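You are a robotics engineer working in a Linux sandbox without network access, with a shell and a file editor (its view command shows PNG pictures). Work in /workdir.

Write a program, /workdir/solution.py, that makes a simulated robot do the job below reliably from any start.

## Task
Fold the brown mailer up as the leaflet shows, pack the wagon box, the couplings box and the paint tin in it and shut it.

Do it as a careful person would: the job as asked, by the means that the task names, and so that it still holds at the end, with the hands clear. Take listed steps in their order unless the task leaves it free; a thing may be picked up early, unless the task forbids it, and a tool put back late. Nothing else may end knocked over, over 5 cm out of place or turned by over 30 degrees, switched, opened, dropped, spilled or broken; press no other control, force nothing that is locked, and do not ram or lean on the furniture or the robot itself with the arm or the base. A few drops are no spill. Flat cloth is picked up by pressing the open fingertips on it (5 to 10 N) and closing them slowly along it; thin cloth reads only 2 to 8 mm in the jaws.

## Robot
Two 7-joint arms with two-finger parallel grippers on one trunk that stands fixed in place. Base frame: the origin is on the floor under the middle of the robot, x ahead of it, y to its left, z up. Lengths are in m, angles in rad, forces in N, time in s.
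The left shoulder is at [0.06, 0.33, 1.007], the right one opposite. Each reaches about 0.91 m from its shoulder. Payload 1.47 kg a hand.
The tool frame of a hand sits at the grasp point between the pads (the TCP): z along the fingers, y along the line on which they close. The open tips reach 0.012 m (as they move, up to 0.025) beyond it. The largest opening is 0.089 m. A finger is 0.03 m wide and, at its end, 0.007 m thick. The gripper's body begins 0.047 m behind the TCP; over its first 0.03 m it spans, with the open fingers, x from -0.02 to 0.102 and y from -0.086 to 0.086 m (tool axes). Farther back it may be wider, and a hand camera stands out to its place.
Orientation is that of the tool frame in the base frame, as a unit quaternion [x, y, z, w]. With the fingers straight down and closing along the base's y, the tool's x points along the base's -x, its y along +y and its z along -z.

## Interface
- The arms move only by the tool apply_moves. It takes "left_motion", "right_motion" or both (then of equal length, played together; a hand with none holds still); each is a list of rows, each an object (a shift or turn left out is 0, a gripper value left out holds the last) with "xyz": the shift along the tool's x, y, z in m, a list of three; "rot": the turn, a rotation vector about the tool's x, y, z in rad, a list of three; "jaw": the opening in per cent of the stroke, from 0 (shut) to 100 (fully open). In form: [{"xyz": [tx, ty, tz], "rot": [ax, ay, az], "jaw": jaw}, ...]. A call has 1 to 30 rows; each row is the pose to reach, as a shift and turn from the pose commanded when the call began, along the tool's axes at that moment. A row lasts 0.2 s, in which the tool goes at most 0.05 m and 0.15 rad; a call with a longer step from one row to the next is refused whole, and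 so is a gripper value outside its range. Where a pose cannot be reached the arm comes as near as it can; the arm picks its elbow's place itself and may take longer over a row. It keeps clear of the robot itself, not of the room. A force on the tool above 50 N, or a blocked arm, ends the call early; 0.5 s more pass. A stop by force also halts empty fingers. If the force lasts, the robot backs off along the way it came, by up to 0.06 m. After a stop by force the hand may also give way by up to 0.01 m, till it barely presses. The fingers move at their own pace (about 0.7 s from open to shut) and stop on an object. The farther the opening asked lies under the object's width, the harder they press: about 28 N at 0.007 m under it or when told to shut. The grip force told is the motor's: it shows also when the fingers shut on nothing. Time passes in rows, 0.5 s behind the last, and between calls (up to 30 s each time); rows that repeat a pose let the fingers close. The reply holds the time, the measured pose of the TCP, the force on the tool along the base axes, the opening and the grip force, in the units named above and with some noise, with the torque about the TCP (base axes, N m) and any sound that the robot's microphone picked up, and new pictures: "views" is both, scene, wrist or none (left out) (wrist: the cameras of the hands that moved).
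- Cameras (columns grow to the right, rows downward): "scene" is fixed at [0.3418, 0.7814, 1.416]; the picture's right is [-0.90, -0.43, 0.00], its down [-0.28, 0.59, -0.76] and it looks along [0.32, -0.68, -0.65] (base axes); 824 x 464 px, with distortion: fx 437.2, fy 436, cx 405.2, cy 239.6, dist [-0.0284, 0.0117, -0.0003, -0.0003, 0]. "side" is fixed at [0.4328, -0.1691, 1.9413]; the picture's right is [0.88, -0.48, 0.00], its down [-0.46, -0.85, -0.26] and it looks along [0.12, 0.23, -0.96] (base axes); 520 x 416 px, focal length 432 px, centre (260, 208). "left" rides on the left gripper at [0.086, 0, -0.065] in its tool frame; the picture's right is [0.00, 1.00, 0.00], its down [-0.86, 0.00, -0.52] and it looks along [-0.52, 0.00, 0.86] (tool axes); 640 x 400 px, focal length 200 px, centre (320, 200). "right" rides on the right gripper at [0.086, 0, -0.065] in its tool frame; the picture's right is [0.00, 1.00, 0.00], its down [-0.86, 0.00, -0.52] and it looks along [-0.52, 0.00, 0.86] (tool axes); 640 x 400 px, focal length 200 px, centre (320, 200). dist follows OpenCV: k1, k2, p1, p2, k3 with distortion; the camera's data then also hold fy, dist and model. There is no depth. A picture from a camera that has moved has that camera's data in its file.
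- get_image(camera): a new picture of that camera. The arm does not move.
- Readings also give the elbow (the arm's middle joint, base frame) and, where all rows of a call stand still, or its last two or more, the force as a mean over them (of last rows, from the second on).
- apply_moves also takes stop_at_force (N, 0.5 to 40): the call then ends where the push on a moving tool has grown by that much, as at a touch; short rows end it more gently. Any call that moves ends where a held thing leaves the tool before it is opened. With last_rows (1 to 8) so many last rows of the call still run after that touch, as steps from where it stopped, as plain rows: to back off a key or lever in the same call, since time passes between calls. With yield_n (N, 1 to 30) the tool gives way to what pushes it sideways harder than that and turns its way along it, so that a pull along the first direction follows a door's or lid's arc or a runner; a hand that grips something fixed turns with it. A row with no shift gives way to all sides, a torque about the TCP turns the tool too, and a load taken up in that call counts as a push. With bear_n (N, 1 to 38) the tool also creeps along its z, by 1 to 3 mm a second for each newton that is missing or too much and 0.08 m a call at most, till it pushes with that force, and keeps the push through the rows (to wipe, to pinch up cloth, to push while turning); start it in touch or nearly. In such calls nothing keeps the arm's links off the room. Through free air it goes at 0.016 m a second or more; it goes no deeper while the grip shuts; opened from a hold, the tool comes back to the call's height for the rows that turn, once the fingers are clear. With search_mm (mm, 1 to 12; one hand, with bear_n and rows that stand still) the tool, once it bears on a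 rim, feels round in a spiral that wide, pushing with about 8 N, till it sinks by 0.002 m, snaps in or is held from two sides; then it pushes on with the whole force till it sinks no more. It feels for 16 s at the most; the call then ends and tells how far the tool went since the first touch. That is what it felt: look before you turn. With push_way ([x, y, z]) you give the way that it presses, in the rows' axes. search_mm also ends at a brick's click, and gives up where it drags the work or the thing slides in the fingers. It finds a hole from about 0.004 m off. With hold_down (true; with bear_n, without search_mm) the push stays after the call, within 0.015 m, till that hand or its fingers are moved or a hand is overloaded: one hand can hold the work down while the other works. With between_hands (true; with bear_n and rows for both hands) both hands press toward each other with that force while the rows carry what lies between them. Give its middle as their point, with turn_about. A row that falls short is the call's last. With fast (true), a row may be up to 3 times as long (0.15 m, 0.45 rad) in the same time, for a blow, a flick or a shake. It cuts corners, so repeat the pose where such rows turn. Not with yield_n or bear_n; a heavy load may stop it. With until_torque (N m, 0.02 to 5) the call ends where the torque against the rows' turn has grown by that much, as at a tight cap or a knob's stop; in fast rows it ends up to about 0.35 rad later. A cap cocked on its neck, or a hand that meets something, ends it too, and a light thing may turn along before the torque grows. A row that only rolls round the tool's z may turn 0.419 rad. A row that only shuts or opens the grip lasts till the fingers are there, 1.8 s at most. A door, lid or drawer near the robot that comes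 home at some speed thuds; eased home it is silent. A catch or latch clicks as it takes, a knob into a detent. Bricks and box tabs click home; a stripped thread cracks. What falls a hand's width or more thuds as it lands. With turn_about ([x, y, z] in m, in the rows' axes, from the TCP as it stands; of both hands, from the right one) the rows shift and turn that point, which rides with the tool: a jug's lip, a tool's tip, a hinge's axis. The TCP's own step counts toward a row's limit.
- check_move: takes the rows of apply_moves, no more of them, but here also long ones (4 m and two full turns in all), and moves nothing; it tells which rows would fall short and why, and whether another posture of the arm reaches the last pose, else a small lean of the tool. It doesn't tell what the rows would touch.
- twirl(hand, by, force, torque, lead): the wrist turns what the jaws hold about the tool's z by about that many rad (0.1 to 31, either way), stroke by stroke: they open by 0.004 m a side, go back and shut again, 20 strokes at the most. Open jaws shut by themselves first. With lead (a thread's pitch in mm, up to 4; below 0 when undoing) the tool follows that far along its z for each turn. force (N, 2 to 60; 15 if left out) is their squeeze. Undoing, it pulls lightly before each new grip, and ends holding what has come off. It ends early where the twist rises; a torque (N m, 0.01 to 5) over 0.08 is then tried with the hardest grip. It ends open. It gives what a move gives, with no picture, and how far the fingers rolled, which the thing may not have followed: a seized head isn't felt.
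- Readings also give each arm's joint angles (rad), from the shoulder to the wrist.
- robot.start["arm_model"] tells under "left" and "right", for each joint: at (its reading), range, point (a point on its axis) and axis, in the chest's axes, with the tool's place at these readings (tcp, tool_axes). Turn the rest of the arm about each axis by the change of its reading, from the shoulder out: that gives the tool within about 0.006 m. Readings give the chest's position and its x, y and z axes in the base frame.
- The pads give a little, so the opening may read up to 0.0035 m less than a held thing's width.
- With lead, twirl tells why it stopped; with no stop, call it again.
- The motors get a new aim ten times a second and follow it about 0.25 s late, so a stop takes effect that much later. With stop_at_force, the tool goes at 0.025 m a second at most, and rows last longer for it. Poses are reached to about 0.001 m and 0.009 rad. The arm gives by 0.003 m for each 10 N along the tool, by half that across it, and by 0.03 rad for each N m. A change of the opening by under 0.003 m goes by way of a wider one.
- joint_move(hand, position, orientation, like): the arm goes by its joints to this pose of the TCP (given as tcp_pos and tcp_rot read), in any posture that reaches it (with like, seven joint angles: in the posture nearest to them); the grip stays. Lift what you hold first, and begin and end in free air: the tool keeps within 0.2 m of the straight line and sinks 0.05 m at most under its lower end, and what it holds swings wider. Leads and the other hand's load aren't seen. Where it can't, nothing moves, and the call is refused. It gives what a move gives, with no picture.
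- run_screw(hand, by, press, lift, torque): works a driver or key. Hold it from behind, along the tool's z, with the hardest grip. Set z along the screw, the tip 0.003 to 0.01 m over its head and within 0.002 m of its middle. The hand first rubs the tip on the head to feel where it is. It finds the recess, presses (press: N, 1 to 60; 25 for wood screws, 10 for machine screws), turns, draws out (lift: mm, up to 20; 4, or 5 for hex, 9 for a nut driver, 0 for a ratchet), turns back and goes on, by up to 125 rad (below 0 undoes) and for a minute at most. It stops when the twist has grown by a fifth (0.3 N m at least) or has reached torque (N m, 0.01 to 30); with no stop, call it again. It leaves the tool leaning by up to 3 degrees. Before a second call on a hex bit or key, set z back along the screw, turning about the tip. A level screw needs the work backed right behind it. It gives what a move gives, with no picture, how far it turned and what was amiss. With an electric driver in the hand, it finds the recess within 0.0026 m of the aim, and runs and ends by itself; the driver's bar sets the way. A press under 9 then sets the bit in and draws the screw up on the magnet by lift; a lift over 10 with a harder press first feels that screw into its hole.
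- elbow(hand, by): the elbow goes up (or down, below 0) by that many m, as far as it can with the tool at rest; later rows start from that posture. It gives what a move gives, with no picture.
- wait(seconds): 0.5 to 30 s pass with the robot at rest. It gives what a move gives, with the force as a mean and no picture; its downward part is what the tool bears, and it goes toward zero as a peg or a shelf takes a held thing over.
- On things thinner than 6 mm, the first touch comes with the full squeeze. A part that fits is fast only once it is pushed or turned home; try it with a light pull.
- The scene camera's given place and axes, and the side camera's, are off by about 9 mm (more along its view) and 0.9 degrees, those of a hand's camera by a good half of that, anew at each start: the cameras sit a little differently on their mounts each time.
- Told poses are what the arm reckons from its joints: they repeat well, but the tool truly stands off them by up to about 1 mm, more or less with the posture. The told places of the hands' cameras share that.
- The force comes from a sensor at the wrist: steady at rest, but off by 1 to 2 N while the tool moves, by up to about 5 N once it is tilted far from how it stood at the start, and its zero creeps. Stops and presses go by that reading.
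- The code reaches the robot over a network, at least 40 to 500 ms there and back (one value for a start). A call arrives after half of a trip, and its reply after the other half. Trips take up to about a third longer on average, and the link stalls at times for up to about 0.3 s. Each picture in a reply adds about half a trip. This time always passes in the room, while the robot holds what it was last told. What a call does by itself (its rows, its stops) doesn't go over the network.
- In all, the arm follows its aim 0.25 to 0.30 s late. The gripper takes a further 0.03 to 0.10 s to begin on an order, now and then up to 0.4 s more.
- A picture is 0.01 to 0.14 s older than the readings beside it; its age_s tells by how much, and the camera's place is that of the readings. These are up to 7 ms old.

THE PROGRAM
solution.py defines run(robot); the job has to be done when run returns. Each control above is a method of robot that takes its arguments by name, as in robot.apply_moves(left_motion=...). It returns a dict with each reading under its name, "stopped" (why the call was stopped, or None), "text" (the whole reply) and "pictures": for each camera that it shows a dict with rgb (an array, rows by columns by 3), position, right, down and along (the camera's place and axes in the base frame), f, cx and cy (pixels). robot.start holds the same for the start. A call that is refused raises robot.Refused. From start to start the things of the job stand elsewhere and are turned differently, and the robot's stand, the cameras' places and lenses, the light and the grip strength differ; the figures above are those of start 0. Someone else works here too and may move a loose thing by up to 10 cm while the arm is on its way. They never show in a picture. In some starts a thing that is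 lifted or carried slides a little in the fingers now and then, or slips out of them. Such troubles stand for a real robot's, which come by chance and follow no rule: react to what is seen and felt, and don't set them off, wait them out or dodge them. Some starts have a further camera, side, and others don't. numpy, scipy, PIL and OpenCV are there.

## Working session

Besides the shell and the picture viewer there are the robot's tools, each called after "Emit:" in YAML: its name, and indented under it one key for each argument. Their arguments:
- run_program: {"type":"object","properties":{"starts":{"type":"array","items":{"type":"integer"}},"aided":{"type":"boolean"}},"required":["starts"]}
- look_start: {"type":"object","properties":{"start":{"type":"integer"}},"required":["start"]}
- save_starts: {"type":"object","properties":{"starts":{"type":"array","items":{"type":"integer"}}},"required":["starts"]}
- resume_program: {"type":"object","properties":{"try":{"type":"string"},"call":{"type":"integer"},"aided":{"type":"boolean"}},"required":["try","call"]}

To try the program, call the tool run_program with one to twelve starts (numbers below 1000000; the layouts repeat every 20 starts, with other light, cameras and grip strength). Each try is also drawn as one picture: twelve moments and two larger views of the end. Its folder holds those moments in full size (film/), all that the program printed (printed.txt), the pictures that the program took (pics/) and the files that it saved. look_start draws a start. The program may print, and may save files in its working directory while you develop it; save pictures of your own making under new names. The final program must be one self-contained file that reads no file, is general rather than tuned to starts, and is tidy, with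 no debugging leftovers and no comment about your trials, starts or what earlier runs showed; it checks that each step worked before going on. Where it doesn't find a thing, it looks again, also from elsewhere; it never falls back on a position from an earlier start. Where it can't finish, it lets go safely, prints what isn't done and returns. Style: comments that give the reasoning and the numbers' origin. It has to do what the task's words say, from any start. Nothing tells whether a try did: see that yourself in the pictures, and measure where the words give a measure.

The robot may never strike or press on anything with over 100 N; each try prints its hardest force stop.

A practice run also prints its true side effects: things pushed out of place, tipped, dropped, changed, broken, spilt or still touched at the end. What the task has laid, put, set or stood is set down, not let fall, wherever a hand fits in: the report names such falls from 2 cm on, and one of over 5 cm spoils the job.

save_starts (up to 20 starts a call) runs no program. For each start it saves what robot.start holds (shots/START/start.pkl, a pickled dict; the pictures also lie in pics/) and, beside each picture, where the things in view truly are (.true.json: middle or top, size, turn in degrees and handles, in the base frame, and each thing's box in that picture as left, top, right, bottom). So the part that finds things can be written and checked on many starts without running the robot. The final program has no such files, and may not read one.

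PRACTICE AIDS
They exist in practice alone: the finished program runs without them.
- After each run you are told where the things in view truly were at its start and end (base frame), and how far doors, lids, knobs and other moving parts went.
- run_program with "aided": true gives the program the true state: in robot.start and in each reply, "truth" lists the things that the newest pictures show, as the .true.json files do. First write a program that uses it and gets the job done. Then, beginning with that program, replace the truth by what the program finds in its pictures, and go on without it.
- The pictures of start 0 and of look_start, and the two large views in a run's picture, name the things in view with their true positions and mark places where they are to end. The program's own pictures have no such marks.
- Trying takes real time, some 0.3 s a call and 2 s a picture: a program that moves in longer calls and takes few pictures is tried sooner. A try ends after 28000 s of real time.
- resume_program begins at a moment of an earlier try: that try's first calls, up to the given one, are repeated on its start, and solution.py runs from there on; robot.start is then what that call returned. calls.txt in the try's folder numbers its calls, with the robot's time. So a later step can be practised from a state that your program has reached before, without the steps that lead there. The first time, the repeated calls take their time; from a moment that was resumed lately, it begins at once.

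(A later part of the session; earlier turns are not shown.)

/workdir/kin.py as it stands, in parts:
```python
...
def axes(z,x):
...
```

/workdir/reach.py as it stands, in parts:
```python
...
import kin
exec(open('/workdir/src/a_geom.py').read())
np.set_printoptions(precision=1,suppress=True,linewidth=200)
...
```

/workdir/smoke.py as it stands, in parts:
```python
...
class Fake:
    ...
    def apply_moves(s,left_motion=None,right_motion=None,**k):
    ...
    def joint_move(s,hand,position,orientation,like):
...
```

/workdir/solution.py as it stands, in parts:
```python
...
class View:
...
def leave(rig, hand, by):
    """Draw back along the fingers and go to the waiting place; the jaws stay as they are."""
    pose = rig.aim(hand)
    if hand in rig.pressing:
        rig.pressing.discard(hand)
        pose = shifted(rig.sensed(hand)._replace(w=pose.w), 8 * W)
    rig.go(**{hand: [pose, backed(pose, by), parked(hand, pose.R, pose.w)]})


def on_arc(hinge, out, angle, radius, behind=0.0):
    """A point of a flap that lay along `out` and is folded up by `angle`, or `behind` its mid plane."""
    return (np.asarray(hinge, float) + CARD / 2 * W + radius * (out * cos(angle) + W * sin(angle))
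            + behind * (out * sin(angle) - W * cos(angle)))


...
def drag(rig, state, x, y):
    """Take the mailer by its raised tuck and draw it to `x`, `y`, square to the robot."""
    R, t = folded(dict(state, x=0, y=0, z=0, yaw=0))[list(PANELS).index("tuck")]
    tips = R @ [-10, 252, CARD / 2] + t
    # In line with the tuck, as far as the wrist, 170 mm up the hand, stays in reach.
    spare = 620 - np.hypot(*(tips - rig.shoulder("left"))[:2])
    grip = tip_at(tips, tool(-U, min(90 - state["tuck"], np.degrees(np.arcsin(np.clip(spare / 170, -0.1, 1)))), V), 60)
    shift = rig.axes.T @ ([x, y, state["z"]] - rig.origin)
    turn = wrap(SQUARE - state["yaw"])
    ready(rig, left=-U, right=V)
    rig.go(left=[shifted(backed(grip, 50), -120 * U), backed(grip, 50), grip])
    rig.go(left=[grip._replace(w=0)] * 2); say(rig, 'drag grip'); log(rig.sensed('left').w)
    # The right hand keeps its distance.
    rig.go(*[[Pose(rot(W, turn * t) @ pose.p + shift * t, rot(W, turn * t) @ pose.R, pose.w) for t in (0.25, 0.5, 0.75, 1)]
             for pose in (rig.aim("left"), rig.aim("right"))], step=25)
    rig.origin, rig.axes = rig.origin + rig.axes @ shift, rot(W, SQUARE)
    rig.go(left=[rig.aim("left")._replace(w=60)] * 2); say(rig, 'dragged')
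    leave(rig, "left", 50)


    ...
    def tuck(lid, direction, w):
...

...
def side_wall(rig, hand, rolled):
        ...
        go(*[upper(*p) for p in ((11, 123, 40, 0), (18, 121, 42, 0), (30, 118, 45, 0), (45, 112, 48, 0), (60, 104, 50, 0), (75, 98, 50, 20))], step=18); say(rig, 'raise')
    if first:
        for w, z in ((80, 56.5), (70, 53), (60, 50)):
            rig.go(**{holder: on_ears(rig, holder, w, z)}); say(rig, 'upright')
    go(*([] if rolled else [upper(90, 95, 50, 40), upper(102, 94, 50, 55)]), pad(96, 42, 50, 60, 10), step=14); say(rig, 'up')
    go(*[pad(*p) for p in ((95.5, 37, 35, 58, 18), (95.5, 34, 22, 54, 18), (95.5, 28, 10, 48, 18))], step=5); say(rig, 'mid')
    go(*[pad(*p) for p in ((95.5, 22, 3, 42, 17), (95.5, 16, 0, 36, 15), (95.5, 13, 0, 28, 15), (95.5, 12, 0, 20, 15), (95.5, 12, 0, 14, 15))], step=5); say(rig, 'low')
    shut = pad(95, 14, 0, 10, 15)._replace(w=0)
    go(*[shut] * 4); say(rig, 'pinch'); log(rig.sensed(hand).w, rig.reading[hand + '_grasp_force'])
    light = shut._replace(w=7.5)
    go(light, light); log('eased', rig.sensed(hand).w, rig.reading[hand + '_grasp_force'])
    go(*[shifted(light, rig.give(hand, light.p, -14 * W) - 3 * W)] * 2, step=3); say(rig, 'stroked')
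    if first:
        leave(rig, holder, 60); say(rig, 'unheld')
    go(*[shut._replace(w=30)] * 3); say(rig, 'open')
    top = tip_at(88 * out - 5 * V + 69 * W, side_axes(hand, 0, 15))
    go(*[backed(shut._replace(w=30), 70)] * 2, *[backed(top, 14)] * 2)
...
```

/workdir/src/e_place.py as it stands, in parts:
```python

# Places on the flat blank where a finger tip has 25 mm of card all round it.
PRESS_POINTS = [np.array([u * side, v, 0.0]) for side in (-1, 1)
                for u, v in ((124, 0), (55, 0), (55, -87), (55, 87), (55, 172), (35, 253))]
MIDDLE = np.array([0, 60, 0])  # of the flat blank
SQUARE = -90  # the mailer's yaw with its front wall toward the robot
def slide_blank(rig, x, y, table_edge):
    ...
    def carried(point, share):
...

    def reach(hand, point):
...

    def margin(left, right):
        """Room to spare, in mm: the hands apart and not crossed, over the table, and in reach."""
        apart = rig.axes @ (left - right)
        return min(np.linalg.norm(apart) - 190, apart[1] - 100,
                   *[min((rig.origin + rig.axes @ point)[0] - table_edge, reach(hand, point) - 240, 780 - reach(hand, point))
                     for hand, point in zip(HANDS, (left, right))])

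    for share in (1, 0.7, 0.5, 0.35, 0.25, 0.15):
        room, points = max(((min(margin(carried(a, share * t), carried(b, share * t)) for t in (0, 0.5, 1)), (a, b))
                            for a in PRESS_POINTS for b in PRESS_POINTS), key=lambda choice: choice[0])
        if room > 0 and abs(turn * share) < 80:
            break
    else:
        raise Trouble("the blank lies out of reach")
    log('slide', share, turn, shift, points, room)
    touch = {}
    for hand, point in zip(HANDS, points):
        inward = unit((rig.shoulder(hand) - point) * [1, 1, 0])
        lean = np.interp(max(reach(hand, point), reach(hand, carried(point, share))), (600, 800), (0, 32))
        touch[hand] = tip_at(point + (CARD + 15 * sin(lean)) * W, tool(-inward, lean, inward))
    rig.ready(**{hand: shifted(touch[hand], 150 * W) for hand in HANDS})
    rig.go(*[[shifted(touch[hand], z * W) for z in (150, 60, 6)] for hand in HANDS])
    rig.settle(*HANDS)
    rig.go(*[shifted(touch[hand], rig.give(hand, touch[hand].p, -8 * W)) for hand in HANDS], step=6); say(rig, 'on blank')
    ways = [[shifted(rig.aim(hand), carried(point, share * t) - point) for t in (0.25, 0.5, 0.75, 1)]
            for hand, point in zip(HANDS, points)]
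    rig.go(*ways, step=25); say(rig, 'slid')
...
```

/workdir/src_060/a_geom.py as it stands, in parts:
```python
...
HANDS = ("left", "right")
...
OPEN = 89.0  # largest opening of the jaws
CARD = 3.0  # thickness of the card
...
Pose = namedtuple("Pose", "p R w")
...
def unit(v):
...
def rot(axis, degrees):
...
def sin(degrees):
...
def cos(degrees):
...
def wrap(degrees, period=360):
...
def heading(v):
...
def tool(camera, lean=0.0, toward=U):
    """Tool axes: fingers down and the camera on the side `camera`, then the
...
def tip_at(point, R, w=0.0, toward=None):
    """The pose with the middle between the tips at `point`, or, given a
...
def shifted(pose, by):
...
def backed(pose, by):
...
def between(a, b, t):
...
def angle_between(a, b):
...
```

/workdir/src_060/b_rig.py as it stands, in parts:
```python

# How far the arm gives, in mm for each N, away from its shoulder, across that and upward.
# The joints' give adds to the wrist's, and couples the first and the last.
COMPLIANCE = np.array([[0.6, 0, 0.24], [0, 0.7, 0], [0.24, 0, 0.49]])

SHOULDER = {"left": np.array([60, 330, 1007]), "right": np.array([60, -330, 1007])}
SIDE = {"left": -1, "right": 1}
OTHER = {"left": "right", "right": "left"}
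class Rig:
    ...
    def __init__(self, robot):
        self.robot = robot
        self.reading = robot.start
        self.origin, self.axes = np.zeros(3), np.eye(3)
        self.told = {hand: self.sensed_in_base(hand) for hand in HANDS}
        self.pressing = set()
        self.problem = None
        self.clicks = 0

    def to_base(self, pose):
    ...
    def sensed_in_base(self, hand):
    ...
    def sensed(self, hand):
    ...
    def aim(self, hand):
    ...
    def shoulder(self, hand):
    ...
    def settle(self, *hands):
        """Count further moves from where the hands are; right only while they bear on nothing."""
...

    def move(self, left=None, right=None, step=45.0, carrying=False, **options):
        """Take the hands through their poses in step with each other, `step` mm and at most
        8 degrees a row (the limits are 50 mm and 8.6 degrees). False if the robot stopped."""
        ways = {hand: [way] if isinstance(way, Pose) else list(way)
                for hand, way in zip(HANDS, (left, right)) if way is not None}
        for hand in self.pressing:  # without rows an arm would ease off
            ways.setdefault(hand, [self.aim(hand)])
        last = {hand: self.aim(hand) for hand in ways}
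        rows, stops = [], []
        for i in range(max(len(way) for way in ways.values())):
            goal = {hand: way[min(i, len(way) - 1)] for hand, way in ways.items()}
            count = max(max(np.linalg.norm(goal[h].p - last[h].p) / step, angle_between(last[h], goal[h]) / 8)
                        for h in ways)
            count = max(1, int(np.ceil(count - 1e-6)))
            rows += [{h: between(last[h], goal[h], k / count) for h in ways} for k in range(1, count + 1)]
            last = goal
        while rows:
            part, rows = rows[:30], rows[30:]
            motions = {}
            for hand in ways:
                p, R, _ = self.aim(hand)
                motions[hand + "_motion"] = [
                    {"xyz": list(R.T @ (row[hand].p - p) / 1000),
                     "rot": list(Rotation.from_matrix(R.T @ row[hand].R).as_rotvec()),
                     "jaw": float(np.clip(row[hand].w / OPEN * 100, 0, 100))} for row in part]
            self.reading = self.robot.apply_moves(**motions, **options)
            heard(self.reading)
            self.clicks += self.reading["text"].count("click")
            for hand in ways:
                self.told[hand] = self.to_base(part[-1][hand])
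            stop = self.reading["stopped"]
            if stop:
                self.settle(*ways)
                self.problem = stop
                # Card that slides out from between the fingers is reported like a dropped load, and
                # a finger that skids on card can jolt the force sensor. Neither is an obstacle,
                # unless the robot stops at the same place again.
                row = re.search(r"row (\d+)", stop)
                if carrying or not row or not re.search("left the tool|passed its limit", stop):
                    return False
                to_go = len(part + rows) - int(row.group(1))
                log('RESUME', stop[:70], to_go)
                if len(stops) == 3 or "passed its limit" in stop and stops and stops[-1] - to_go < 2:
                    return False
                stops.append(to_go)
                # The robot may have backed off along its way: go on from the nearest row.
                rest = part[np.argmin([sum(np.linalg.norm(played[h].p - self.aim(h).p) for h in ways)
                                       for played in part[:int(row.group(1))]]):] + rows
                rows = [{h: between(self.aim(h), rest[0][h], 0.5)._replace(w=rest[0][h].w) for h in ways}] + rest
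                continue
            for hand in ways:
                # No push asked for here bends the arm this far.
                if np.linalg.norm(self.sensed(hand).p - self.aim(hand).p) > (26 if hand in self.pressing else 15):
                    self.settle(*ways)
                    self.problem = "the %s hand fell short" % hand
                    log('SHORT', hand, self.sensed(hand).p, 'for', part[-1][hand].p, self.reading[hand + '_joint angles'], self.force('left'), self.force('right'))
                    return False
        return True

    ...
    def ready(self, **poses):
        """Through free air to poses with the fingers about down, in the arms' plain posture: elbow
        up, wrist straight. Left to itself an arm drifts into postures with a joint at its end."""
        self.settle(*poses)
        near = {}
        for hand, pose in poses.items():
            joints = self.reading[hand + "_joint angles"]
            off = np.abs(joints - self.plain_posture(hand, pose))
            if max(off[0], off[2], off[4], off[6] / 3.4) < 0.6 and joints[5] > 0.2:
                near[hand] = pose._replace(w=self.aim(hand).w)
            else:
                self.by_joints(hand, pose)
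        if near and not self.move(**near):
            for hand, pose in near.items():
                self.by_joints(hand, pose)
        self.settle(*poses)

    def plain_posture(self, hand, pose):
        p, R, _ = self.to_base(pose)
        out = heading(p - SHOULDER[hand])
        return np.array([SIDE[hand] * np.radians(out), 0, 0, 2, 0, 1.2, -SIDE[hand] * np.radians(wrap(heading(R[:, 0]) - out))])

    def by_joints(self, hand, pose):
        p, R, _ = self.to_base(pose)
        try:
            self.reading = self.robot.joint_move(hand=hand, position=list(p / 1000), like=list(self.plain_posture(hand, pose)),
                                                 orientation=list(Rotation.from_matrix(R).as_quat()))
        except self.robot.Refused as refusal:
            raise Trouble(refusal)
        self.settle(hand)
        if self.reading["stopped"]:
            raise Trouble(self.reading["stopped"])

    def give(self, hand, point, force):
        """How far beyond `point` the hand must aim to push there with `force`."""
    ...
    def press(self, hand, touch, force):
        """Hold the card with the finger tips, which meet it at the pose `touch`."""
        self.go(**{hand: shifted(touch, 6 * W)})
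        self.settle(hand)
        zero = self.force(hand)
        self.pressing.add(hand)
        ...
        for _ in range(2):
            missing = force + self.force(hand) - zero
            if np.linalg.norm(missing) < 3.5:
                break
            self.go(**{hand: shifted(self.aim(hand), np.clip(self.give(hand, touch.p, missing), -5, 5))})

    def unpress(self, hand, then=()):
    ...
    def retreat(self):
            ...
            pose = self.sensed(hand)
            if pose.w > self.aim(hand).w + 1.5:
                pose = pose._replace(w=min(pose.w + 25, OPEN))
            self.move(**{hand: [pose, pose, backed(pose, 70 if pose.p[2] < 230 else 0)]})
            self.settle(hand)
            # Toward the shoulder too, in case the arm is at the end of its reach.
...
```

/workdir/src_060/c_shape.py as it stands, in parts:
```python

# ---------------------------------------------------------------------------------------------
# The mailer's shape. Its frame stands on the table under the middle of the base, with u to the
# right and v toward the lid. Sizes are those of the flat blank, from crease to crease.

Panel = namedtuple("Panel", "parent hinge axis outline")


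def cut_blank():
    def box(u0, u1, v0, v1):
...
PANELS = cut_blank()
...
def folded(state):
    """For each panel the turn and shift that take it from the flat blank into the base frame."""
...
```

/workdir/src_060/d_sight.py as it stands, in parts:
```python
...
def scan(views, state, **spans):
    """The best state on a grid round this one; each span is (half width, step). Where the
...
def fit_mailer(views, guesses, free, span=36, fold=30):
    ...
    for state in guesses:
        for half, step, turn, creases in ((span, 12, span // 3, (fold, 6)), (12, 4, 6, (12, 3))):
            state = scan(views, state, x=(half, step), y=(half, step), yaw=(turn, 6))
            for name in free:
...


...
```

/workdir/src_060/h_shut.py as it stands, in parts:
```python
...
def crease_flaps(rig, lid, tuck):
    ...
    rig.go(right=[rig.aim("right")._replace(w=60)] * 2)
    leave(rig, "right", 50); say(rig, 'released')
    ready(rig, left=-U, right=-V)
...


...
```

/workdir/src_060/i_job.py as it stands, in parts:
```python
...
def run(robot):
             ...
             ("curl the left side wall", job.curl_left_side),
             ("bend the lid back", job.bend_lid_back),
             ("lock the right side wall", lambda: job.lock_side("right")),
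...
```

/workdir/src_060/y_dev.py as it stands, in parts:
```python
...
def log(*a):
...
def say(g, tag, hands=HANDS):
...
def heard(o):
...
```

```bash
cd /workdir && python3 - <<'E'
p='src/a_geom.py'; s=open(p).read()
s='''"""Fold the brown mailer, pack the wagon box, the couplings box and the paint tin in it, and shut it.

The plan is the leaflet's: back and front wall up, the four ears in, the side walls up and rolled over
until their tabs click into the base, the goods in, then wings, tuck and lid. Two properties of the card
shape every move. It weighs next to nothing, so one hand holds the mailer while the other folds. And
its creases spring back by about 50 degrees, so each flap is taken well past where it is to stay.

Lengths are in mm, angles in degrees and forces in N. The numbers in the hands' ways come from the
sizes of the blank (see cut_blank) and from those of the gripper in the robot's data sheet: fingers
30 wide and 7 thick at the end, the body from 47 behind the TCP, the camera 86 to one side.
"""
'''+s
open(p,'w').write(s)
p='src/b_rig.py'; s=open(p).read()
s=s.replace('''

# How far the arm gives, in mm for each N, away from its shoulder, across that and upward.
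# The joints' give adds to the wrist's, and couples the first and the last.''','''

# ---------------------------------------------------------------------------------------------
# Moving the arms.

# How far the arm gives, in mm for each N, away from its shoulder, across that and upward. The joints'
# give adds to the data sheet's 0.15 to 0.3 for the tool, and couples the first and the last.''')
s=s.replace('''        self.told = {hand: self.sensed_in_base(hand) for hand in HANDS}
        self.pressing = set()
        self.problem = None
''','''        self.told = {hand: self.sensed_in_base(hand) for hand in HANDS}  # rows count from the last aim
        self.pressing = set()  # the hands that hold the mailer
        self.problem = None  # why the last move stopped
''')
s=s.replace('''        """Take the hands through their poses in step with each other, `step` mm and at most
        8 degrees a row (the limits are 50 mm and 8.6 degrees). False if the robot stopped."""''','''        """Take the hands through their poses in step with each other, `step` mm and at most 8 degrees
        a row (the limits are 50 mm and 8.6 degrees). False if the robot stopped; when `carrying`,
        any stop counts."""''')
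s=s.replace('''        rows, stops = [], []
        for i in range(max(len(way) for way in ways.values())):
            goal = {hand: way[min(i, len(way) - 1)] for hand, way in ways.items()}
            count = max(max(np.linalg.norm(goal[h].p - last[h].p) / step, angle_between(last[h], goal[h]) / 8)
                        for h in ways)
            count = max(1, int(np.ceil(count - 1e-6)))
            rows += [{h: between(last[h], goal[h], k / count) for h in ways} for k in range(1, count + 1)]
            last = goal
        while rows:
            part, rows = rows[:30], rows[30:]
            motions = {}
            for hand in ways:
                p, R, _ = self.aim(hand)
                motions[hand + "_motion"] = [
                    {"xyz": list(R.T @ (row[hand].p - p) / 1000),
                     "rot": list(Rotation.from_matrix(R.T @ row[hand].R).as_rotvec()),
                     "jaw": float(np.clip(row[hand].w / OPEN * 100, 0, 100))} for row in part]
            self.reading = self.robot.apply_moves(**motions, **options)
            heard(self.reading)
            self.clicks += self.reading["text"].count("click")
            for hand in ways:
                self.told[hand] = self.to_base(part[-1][hand])
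            stop = self.reading["stopped"]
            if stop:''','''        rows, stops = [], []
        for i in range(max(len(way) for way in ways.values())):
            goal = {hand: way[min(i, len(way) - 1)] for hand, way in ways.items()}
            count = max(max(np.linalg.norm(goal[h].p - last[h].p) / step, angle_between(last[h], goal[h]) / 8)
                        for h in ways)
            count = max(1, int(np.ceil(count - 1e-6)))
            rows += [{h: between(last[h], goal[h], k / count) for h in ways} for k in range(1, count + 1)]
            last = goal
        while rows:
            part, rows = rows[:30], rows[30:]  # a call takes 30 rows
            stop = self.play(part, options)
            if stop:''')
s=s.replace('''    def move(self, left=None''','''    def play(self, rows, options):
        """One call of apply_moves. Gives the reason if it was stopped."""
        motions = {}
        for hand in rows[0]:
            p, R, _ = self.aim(hand)
            motions[hand + "_motion"] = [
                {"xyz": list(R.T @ (row[hand].p - p) / 1000),
                 "rot": list(Rotation.from_matrix(R.T @ row[hand].R).as_rotvec()),
                 "jaw": float(np.clip(row[hand].w / OPEN * 100, 0, 100))} for row in rows]
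        self.reading = self.robot.apply_moves(**motions, **options)
        heard(self.reading)
        self.clicks += self.reading["text"].count("click")
        self.told.update({hand: self.to_base(pose) for hand, pose in rows[-1].items()})
        return self.reading["stopped"]

    def move(self, left=None''')
s=s.replace('''                rest = part[np.argmin([sum(np.linalg.norm(played[h].p - self.aim(h).p) for h in ways)
                                       for played in part[:int(row.group(1))]]):] + rows
''','''                nearest = np.argmin([sum(np.linalg.norm(played[h].p - self.aim(h).p) for h in ways)
                                     for played in part[:int(row.group(1))]])
                rest = part[nearest:] + rows
''')
s=s.replace('''                # No push asked for here bends the arm this far.
''','''                # By COMPLIANCE a holder's 27 N bend the arm up to 21 mm, and a folding hand's 14 N up to 12.
''')
s=s.replace('''            off = np.abs(joints - self.plain_posture(hand, pose))
''','''            off = np.abs(joints - self.plain_posture(hand, pose))
            # Plain rows will do if the rolling joints are within 0.6 rad of it, the last one within 2.
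''')
s=s.replace('''    def plain_posture(self, hand, pose):
        p, R, _ = self.to_base(pose)
        out = heading(p - SHOULDER[hand])
        return np.array([SIDE[hand] * np.radians(out), 0, 0, 2, 0, 1.2, -SIDE[hand] * np.radians(wrap(heading(R[:, 0]) - out))])
''','''    def plain_posture(self, hand, pose):
        """Joint angles with the arm in one upright plane: the first joint aims it, the last turns the hand."""
        p, R, _ = self.to_base(pose)
        out = heading(p - SHOULDER[hand])
        first, last = SIDE[hand] * np.radians([out, -wrap(heading(R[:, 0]) - out)])
        return np.array([first, 0, 0, 2, 0, 1.2, last])
''')
s=s.replace('''            self.reading = self.robot.joint_move(hand=hand, position=list(p / 1000), like=list(self.plain_posture(hand, pose)),
                                                 orientation=list(Rotation.from_matrix(R).as_quat()))''','''            self.reading = self.robot.joint_move(hand=hand, position=list(p / 1000),
                                                 orientation=list(Rotation.from_matrix(R).as_quat()),
                                                 like=list(self.plain_posture(hand, pose)))''')
s=s.replace('''            if np.linalg.norm(missing) < 3.5:
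''','''            if np.linalg.norm(missing) < 3.5:  # about what the sensor is good for
''')
s=s.replace('''            if pose.w > self.aim(hand).w + 1.5:
''','''            if pose.w > self.aim(hand).w + 1.5:  # something is between the fingers
''')
s=s.replace('''            self.move(**{hand: [pose, pose, backed(pose, 70 if pose.p[2] < 230 else 0)]})
''','''            # The open lid stands 220 high.
            self.move(**{hand: [pose, pose, backed(pose, 70 if pose.p[2] < 230 else 0)]})
''')
open(p,'w').write(s)

p='src/d_sight.py'; s=open(p).read()
s=s.replace('''        for half, step, turn, creases in ((span, 12, span // 3, (fold, 6)), (12, 4, 6, (12, 3))):
''','''        if span > 120:  # a coarse search first, in steps of a quarter of the tray's width
            state = scan(views, state, x=(span, 30), y=(span, 30), yaw=(36, 12))
        near = span if span <= 120 else 36
        for half, step, turn, creases in ((near, 12, near // 3, (fold, 6)), (12, 4, 6, (12, 3))):
''')
open(p,'w').write(s)

p='src/e_place.py'; s=open(p).read()
s=s.replace('''

# Places on the flat blank where a finger tip has 25 mm of card all round it.
''','''

# ---------------------------------------------------------------------------------------------
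# Laying the blank out where both arms reach all round it.

# Places on the flat blank where a finger tip has 25 mm of card all round it. None is on an inner side
# wall: a push there would have to pass three creases, and they buckle.
''')
s=s.replace('''        """Room to spare, in mm: the hands apart and not crossed, over the table, and in reach."""
        apart = rig.axes @ (left - right)
        return min(np.linalg.norm(apart) - 190, apart[1] - 100,
                   *[min((rig.origin + rig.axes @ point)[0] - table_edge, reach(hand, point) - 240, 780 - reach(hand, point))
                     for hand, point in zip(HANDS, (left, right))])
''','''        """Room to spare: the hands, 172 wide, apart and not crossed, over the table, and in reach."""
        apart = rig.axes @ (left - right)
        room = [np.linalg.norm(apart) - 190, apart[1] - 100]
        for hand, point in zip(HANDS, (left, right)):
            room += [(rig.origin + rig.axes @ point)[0] - table_edge, reach(hand, point) - 240, 780 - reach(hand, point)]
        return min(room)
''')
s=s.replace('''        room, points = max(((min(margin(carried(a, share * t), carried(b, share * t)) for t in (0, 0.5, 1)), (a, b))
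                            for a in PRESS_POINTS for b in PRESS_POINTS), key=lambda choice: choice[0])
''','''        choices = [(min(margin(carried(a, share * t), carried(b, share * t)) for t in (0, 0.5, 1)), (a, b))
                   for a in PRESS_POINTS for b in PRESS_POINTS]
        room, points = max(choices, key=lambda choice: choice[0])
''')
s=s.replace('''        lean = np.interp(max(reach(hand, point)''','''        # A hand that leans back reaches farther, and then touches with the corner of its 30 mm wide tips.
        lean = np.interp(max(reach(hand, point)''')
open(p,'w').write(s)
E
cat > src/f_fold.py <<'E'


# ---------------------------------------------------------------------------------------------
# Folding the tray.
#
# A flap that lies flat leaves no gap for a finger. So a pad first pushes against its cut edge, along
# the card, and lifts it by friction. Let go, the flap springs back to a few mm over the table, and
# that is enough for a leaning finger to slide under it.


def parked(hand, R, w=0.0):
    """The waiting place: beside the flat blank's 221 and level with the top of the open lid."""
    return tip_at((SIDE[hand] * 260, -20, 220), R, w)


def ready(rig, **cameras):
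    """Bring hands to their waiting places, each with its camera on the given side."""
    rig.ready(**{hand: parked(hand, tool(camera)) for hand, camera in cameras.items()})


def leave(rig, hand, by):
    """Draw back along the fingers and go to the waiting place; the jaws stay as they are."""
    pose = rig.aim(hand)
    if hand in rig.pressing:
        rig.pressing.discard(hand)
        pose = shifted(rig.sensed(hand)._replace(w=pose.w), 8 * W)
    rig.go(**{hand: [pose, backed(pose, by), parked(hand, pose.R, pose.w)]})


def on_arc(hinge, out, angle, radius, behind=0.0):
    """A point of a flap that lay along `out` and is folded up by `angle`, or `behind` its mid plane."""
    return (np.asarray(hinge, float) + CARD / 2 * W + radius * (out * cos(angle) + W * sin(angle))
            + behind * (out * sin(angle) - W * cos(angle)))


def back_wall(rig):
    """Back wall, lid and tuck make one lever 226 long. Lifted at its end it takes under 1 N, and it
    folds where the moment is greatest, at the back wall's crease."""
    hinge = np.array([38, 56.5, 0])

    def pad(point, lean, w=OPEN):
        return tip_at(point, tool(U, lean, V), w, V)

    def arc(behind, *points):
        return [pad(on_arc(hinge, V, angle, radius, behind), lean) for angle, radius, lean in points]

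    # The holder stands on the right side wall and leans out of the lever's sweep.
    holder = tip_at((128, 8, CARD), tool(V, 48, U))
    ready(rig, left=U, right=V)
    rig.go([pad(hinge + 234 * V + z * W, 3.5) for z in (60, 8)], [backed(holder, 80), backed(holder, 25)])
    rig.press("right", holder, -22 * W + 2 * V); say(rig, 'held')
    # Down to the table behind the edge, and 6 into it, which the arm's give turns into 8 N.
    rig.go(left=[pad(hinge + v * V + z * W, 3.5) for v, z in ((233, 0), (228, -0.5), (224, -2), (220, -3))], step=3)
    say(rig, 'pushed')
    rig.go(left=arc(1.5, (1, 220, 4), (3, 220, 6), (8, 220, 9), (14, 219, 12), (21, 216, 15), (28, 212, 15)), step=15); say(rig, 28)
    rig.go(left=arc(1.5, (21, 217, 15), (12, 222, 9), (8, 234, 6), (1, 233, 6))); say(rig, 'off')
    # Under the edge, and over to 148 degrees; the crease gets 2 s to set there.
    rig.go(left=arc(0.5, (1, 218, 15), (8, 215, 17), (15, 213, 20), (25, 210, 22)), step=15); say(rig, 25)
    rig.go(left=arc(0.5, (40, 206, 25), (55, 205, 25), (72, 205, 25), (90, 205, 25)), step=30); say(rig, 90)
    way = arc(1.5, (105, 200, 20), (120, 200, 15), (134, 200, 10), (148, 200, 5))
    rig.go(left=way + way[-1:] * 10, step=30); say(rig, 'over')
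    # Back with the lever as it springs up, and off its top.
    way = arc(1.5, (125, 200, 5), (105, 200, 5), (88, 200, 5)) + [tip_at(on_arc(hinge, V, 78, 197), tool(U), OPEN)]
    rig.go(left=way + [backed(way[-1], 45), tip_at((-200, 50, 260), tool(U), OPEN)])
    leave(rig, "right", 100); say(rig, 'back')


def front_wall(rig):
    """This lever is only 61 long and takes 3.7 N. To lift that by friction the pad has to push with
    14 N, and the holder to press with twice that so that the blank stays."""
    hinge = np.array([52, -56.5, 0])

    def pad(point, lean, w=42):
        return tip_at(point, tool(-U, lean, -V), w, -V)

    def pushing(angle, lean, along, across):
        """The aim that puts these forces on the wall's edge."""
        edge = on_arc(hinge, -V, angle, 61, CARD / 2)
        force = along * (V * cos(angle) - W * sin(angle)) + across * (V * sin(angle) + W * cos(angle))
        return pad(edge + rig.give("right", edge, force), lean)

    # The holder presses in line with the push, leaning to the left to make room for the other hand.
    holder = tip_at((34, 18, CARD + 15 * sin(30)), tool(U, 30, -U))
    ready(rig, left=U, right=-U)
    rig.go([backed(holder, 150), backed(holder, 25)],
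           [pad(hinge - 69 * V + 120 * W + 150 * U, 7), pad(hinge - 69 * V + 8 * W, 7)])
    rig.press("left", holder, -27 * W - 5 * V); say(rig, 'held')
    held = rig.aim("left")
    braced = shifted(held, rig.give("left", holder.p, -5 * V))
    zero, push = rig.force("right"), 14.0
    rig.go([held] * 3 + [braced],
           [pad(hinge - 68 * V, 7), pad(hinge - 64 * V - 0.5 * W, 7), pushing(0, 7, 4, -4), pushing(0, 7, push, -6)], step=3)
    say(rig, 'pushed')
    for part in (((3, 7, 1),), ((7, 9, 2.5), (12, 13, 3.7)), ((18, 17, 3.7), (25, 22, 3.7))):
        push += np.clip(14 + (rig.force("right") - zero) @ V, -3, 5)  # make up what the sensor says is missing
        rig.go(right=[pushing(angle, lean, push, across) for angle, lean, across in part], step=7); say(rig, (part[-1][0], round(push)))
    rig.go(held, [pad(on_arc(hinge, -V, 20, 72), 30), pad(hinge - 72 * V + 3.5 * W, 40)]); say(rig, 'off')
    under = [pad(on_arc(hinge, -V, angle, radius, 1.5), 40) for angle, radius in ((15, 53), (30, 50), (45, 48))]
    rig.go(right=[pad(hinge - 56 * V + 3.5 * W, 40)] + under, step=8); say(rig, 'in')
    # The jaws close on the way over, so that the idle finger misses the holder.
    way = [pad(on_arc(hinge, -V, angle, 48, 1.5), 38, w)
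           for angle, w in ((60, 42), (75, 42), (90, 35), (105, 28), (120, 20), (137, 14))]
    rig.go(right=way + way[-1:] * 2, step=12); say(rig, 'over')
    way = [pad(on_arc(hinge, -V, angle, 52, 1.5), 35, 14) for angle in (120, 105, 90, 70)]
    rig.go(right=way + [pad((52, -110, 110), 30, 14)], step=20)
    leave(rig, "right", 30)
    leave(rig, "left", 150); say(rig, 'front')


def drag(rig, state, x, y):
    """Take the mailer by its raised tuck and draw it to `x`, `y`, square to the robot."""
    R, t = folded(dict(state, x=0, y=0, z=0, yaw=0))[list(PANELS).index("tuck")]
    tips = R @ [-10, 252, CARD / 2] + t  # 25 up the tuck from its crease
    # In line with the tuck, as far as the wrist, 170 mm up the hand, stays in reach.
    spare = 620 - np.hypot(*(tips - rig.shoulder("left"))[:2])
    lean = min(90 - state["tuck"], np.degrees(np.arcsin(np.clip(spare / 170, -0.1, 1))))
    grip = tip_at(tips, tool(-U, lean, V), 60)
    shift = rig.axes.T @ ([x, y, state["z"]] - rig.origin)
    turn = wrap(SQUARE - state["yaw"])
    ready(rig, left=-U, right=V)
    rig.go(left=[shifted(backed(grip, 50), -120 * U), backed(grip, 50), grip])
    rig.go(left=[grip._replace(w=0)] * 2); say(rig, 'drag grip'); log(rig.sensed('left').w)
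    # The right hand keeps its distance.
    rig.go(*[[Pose(rot(W, turn * t) @ pose.p + shift * t, rot(W, turn * t) @ pose.R, pose.w) for t in (0.25, 0.5, 0.75, 1)]
             for pose in (rig.aim("left"), rig.aim("right"))], step=25)
    rig.origin, rig.axes = rig.origin + rig.axes @ shift, rot(W, SQUARE)
    rig.go(left=[rig.aim("left")._replace(w=60)] * 2); say(rig, 'dragged')
    leave(rig, "left", 50)


def hold_base(rig, hand, u=30, lean=15):
    """Hold the base down from the hand's own side; 20 N give some 10 N of friction, twice what a fold takes."""
    out = SIDE[hand] * U
    holder = tip_at(u * out + (CARD + 15 * sin(lean)) * W, tool(out, lean, out))
    rig.go(**{hand: [backed(holder, 150), backed(holder, 25)]})
    rig.press(hand, holder, -20 * W)


def ear(rig, hand, end, wall):
    """Sweep an ear round its crease at u = 90 to about 145 degrees with the shut fingers, which lean out
    from under the lid. `end` is -1 for the front ear and 1 for the back one; its wall stands at `wall`."""
    side = SIDE[hand]
    straight = tool(V, 50, side * U)
    toward = unit([side, -0.27 if end < 0 else 0, 0])  # 15 degrees forward, past the back ear
    R = tool(side * np.cross(W, toward), 50, toward)

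    def tip(u, v, z=25, R=R):
        return tip_at((side * u, end * v, z), R)

    def go(*way, **options):
        rig.go(**{hand: way}, **options)

    behind = on_arc(56.5 * V, V, wall, 58)[1] + 21  # half a finger and 6 mm behind the ear's top
    go(tip(190, behind, 85, straight), tip(150, behind, 50, straight), *[tip(124, behind, 28, straight)] * 2)
    go(tip(122, 80, R=straight), tip(125, 58, R=straight), tip(115, 40), tip(95, 20), tip(75, 17), *[tip(60, 29)] * 8, step=14)
    say(rig, 'ear')
    go(tip(75, 19), tip(100, 19, 30), tip(125, 25, 45), tip(190, 40, 95), step=25); say(rig, 'off')


def lid_back(rig, state):
    """The lid stands in line with the back wall and would crowd the hands once that is upright. The right
    hand holds the wall upright by its ear, and the left bends the lid back by its tuck."""
    angle = state["back"]

    def on_ear(wall, w):
        turn = rot(U, wall - 90)
        return tip_at([90, 56.5, CARD / 2] + turn @ [0, -29, 33], turn @ tool(-V, 25, -V), w)  # the ear's middle

    def on_tuck(lid, tuck, w):
        crease = on_arc([-20, 56.5, 61], V, lid, LID)
        return tip_at(crease + 22 * (V * cos(tuck) + W * sin(tuck)), tool(-U, 90 - tuck, V), w)

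    ready(rig, left=-U, right=-V)
    start = on_ear(angle, 44)
    rig.go(right=[shifted(backed(start, 70), 60 * U - 20 * V), backed(start, 50), start]); say(rig, 'at ear')
    rig.go(right=[start._replace(w=0)] * 2); say(rig, 'grip'); log(rig.sensed('right').w)
    rig.pressing.add("right")
    pull = [on_ear(wall, 0) for wall in np.linspace(angle, 90, 5)]
    rig.go(right=pull + [shifted(pull[-1], rig.give("right", pull[-1].p, -8 * W))], step=6); say(rig, 'pulled')
    # The wall lags its ear by 4 degrees, and lid and tuck have come up with it.
    start = on_tuck(state["lid"] + 86 - angle, state["tuck"] + 86 - angle, 60)
    rig.go(left=[shifted(backed(start, 50), -120 * U), backed(start, 50), start]); say(rig, 'before')
    rig.go(left=[start._replace(w=0)] * 2)
    # Down to 35 degrees, from where the lid springs back to about 60.
    rig.go(left=[on_tuck(*p, 0) for p in ((80, 88), (65, 80), (50, 80), (35, 80), (35, 80))], step=20); say(rig, 'lid back')
    rig.go(left=[on_tuck(50, 80, 0), on_tuck(63, 80, 0)] + [on_tuck(63, 80, 60)] * 2, step=20); say(rig, 'off')
    leave(rig, "left", 50)
    rig.go(right=pull[:0:-1], step=6)
    rig.pressing.discard("right")
    rig.go(right=[pull[1]._replace(w=44)] * 2)
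    leave(rig, "right", 70); say(rig, 'released')


def side_axes(hand, lean, tilt=0):
    """The jaws across a side wall, the hand leant outward by `lean` and tilted forward, off the lid, by `tilt`."""
    return rot(np.cross(W, SIDE[hand] * U), lean) @ tool(V if hand == "left" else -V, tilt, -V)


def side_pad(hand, u, z, lean, w=OPEN, tilt=0):
    """The pose with the outer pad's tip at `u` and `z`."""
    out = SIDE[hand] * U
    return tip_at(u * out + z * W - tilt / 5 * V, side_axes(hand, lean, tilt), w, out)


def curl_side(rig, hand):
    """Lift a flat side wall by its edge at u = 221 and bend it in, so that it rests clear of the table."""
    def go(*way, **options):
        rig.go(**{hand: [side_pad(hand, *p) for p in way]}, **options)

    go((231, 40, 3.5), (231, 8, 3.5))
    go((230, 0, 3.5), (224, -0.5, 3.5), (219, -2, 3.5), (213, -3, 3.5), step=3); say(rig, 'pushed')
    # Round the crease at u = 93, 8 inside the edge's arc to keep up the push.
    go((213, 0, 4), (213, 6, 8), (212, 14, 15), (210, 22, 22), (207, 30, 30), (203, 38, 35), (198, 46, 38), (191, 55, 40),
       step=10)
    go((178, 72, 40), (162, 87, 40), (140, 100, 40), (118, 107, 40), step=15); say(rig, 'curl')
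    go((160, 95, 40), (200, 70, 40), (240, 55, 40)); say(rig, 'off')


def side_wall(rig, hand, rolled):
    """Raise a curled side wall, roll its inner half over the ears and press its tabs home. The other hand
    holds the base. `rolled` says that the wall has been rolled before and has sprung open again."""
    out, holder, first = SIDE[hand] * U, OTHER[hand], hand == "right"

    def pad(u, z, lean, w, tilt=0):
        return side_pad(hand, u, z, lean, w, tilt / 3 if first else tilt)

    def upper(angle, radius, lean, w):
        """The inner pad under the wall."""
        return tip_at(on_arc(93.2 * out, out, angle, radius), side_axes(hand, lean), w, -out)

    def on_ears(w, z):
        return tip_at(-96 * out + 3 * V + z * W, tool(-out), w)

    def go(*way, **options):
        rig.go(**{hand: way}, **options)

    # The inner wall fits only between upright front and back walls. Until one side is locked, the holder
    # rights them by pressing on the top edges of the two ears on its own side.
    if first:
        rig.unpress(holder, [tip_at(-50 * out + 85 * W, tool(-out, 15, -out)), on_ears(OPEN, 90), on_ears(OPEN, 72)])
        rig.settle(holder)
        rig.pressing.add(holder)
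        rig.go(**{holder: on_ears(OPEN, 60)}, step=4); say(rig, 'on ears')
    if rolled:
        go(pad(185, 75, 50, 85), pad(185, 75, 50, 85), pad(160, 50, 50, 85))
        go(pad(125, 22, 50, 85), pad(108, 25, 50, 80), step=18); say(rig, 'again')
    else:
        # In under the wall's end, 128 from its crease, from above, since the goods may stand close by.
        go(upper(28, 170, 40, 0), upper(11, 146, 40, 0))
        go(upper(11, 123, 40, 0), upper(18, 121, 42, 0), upper(30, 118, 45, 0), upper(45, 112, 48, 0),
           upper(60, 104, 50, 0), upper(75, 98, 50, 20), step=18); say(rig, 'raise')
    if first:
        for w, z in ((80, 56.5), (70, 53), (60, 50)):
            rig.go(**{holder: on_ears(w, z)}); say(rig, 'upright')
    # The outer pad keeps the outer wall upright at u = 95 while the hand rolls upright over it and the
    # jaws close: so the inner finger takes the inner wall over the top and down.
    go(*([] if rolled else [upper(90, 95, 50, 40), upper(102, 94, 50, 55)]), pad(96, 42, 50, 60, 10), step=14); say(rig, 'up')
    go(pad(95.5, 37, 35, 58, 18), pad(95.5, 34, 22, 54, 18), pad(95.5, 28, 10, 48, 18), step=5); say(rig, 'mid')
    go(pad(95.5, 22, 3, 42, 17), pad(95.5, 16, 0, 36, 15), pad(95.5, 13, 0, 28, 15), pad(95.5, 12, 0, 20, 15),
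       pad(95.5, 12, 0, 14, 15), step=5); say(rig, 'low')
    shut = pad(95, 14, 0, 10, 15)._replace(w=0)
    go(*[shut] * 4); say(rig, 'pinch'); log(rig.sensed(hand).w, rig.reading[hand + '_grasp_force'])
    # The three layers are 10 thick. A light grip strokes the inner wall down, so that its tabs find their slots.
    light = shut._replace(w=7.5)
    go(light, light); log('eased', rig.sensed(hand).w, rig.reading[hand + '_grasp_force'])
    go(*[shifted(light, rig.give(hand, light.p, -14 * W) - 3 * W)] * 2, step=3); say(rig, 'stroked')
    if first:
        leave(rig, holder, 60); say(rig, 'unheld')
    go(*[shut._replace(w=30)] * 3); say(rig, 'open')
    # A press on the wall's top, over the inner wall, clicks them home.
    top = tip_at(88 * out - 5 * V + 69 * W, side_axes(hand, 0, 15))
    go(*[backed(shut._replace(w=30), 70)] * 2, *[backed(top, 14)] * 2)
    rig.press(hand, top, -24 * W); say(rig, 'seat')
    leave(rig, hand, 40); say(rig, 'away')
    if not first:
        leave(rig, holder, 100)
E
python3 - <<'E'
p='/workdir/src/c_shape.py'; s=open(p).read()
s=s.replace('''Panel = namedtuple("Panel", "parent hinge axis outline")
''','''Panel = namedtuple("Panel", "parent hinge axis outline")
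LID = 109.6  # from the lid's hinge to the tuck's crease
''')
open(p,'w').write(s)
E
cat smoke.py | head -40
```

```text
import os,pickle,numpy as np,copy,sys
from scipy.spatial.transform import Rotation as Ro
src=open('/workdir/solution.py').read(); sys.path.insert(0,'/workdir'); from lk import load
os.makedirs('/tmp/smoke',exist_ok=True); os.chdir('/tmp/smoke')
class Fake:
    class Refused(Exception): pass
    def __init__(s):
        s.start=pickle.load(open('/workdir/shots/7/start.pkl','rb')); s.r=dict(s.start,stopped=None,text='click'); s.L=load('/workdir/runs/056_start7/look_02_cal.pkl'); s.G=load('/workdir/runs/056_start7/look_07_goods.pkl')
    def apply_moves(s,left_motion=None,right_motion=None,**k):
        s.r=dict(s.r)
        for h,m in(('left',left_motion),('right',right_motion)):
            if m:
                assert len(m)<=30; p=np.zeros(3); q=Ro.identity()
                for r in m:
                    assert np.linalg.norm(np.array(r['xyz'])-p)<=.05 and (q.inv()*Ro.from_rotvec(r['rot'])).magnitude()<=.15; p=np.array(r['xyz']); q=Ro.from_rotvec(r['rot'])
                R=Ro.from_quat(s.r[h+'_tcp_rot']); s.r[h+'_tcp_pos']=list(np.array(s.r[h+'_tcp_pos'])+R.apply(p)); s.r[h+'_tcp_rot']=list((R*q).as_quat()); s.r[h+'_gripper_width']=(m[-1]['jaw']*.89+(30 if s.goods else 6))/1000
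        s.r['time']+=.2*len(left_motion or right_motion)+.8
        return s.r
    def joint_move(s,hand,position,orientation,like):
        s.r=dict(s.r); s.r[hand+'_tcp_pos']=position; s.r[hand+'_tcp_rot']=orientation; s.r[hand+'_joint angles']=like; s.r['time']+=3; return s.r
    def get_image(s,camera): return dict(s.r,pictures=(s.G if s.goods and camera=='right' else s.L)['pictures'])
    goods=False
exec(src)
F=Fake()
_g=Job.look_for_goods
def lg(self,t,tray=False):
    g=F.goods; F.goods=True; _g(self,t,tray); F.goods=g
    if tray: self.goods.update({k:(self.rig.origin+self.rig.axes@[*PACKING[k][0],3],self.state['yaw']) for k in t})
Job.look_for_goods=lg
_l=Job.look
def lk(self,free=(),sides=(V,V),*o):
    if not hasattr(self,'once'): self.once=1; _l(self,free,sides,*o)
    self.views(*sides); self.adopt(dict(self.state,**(o[0] if o else {})))
Job.look=lk
_p=Job.pack_goods
def pg(self):
    global find_thing
    F.goods=True; _p(self); F.goods=False
Job.pack_goods=pg
run(F); print(F.r['time'])
```

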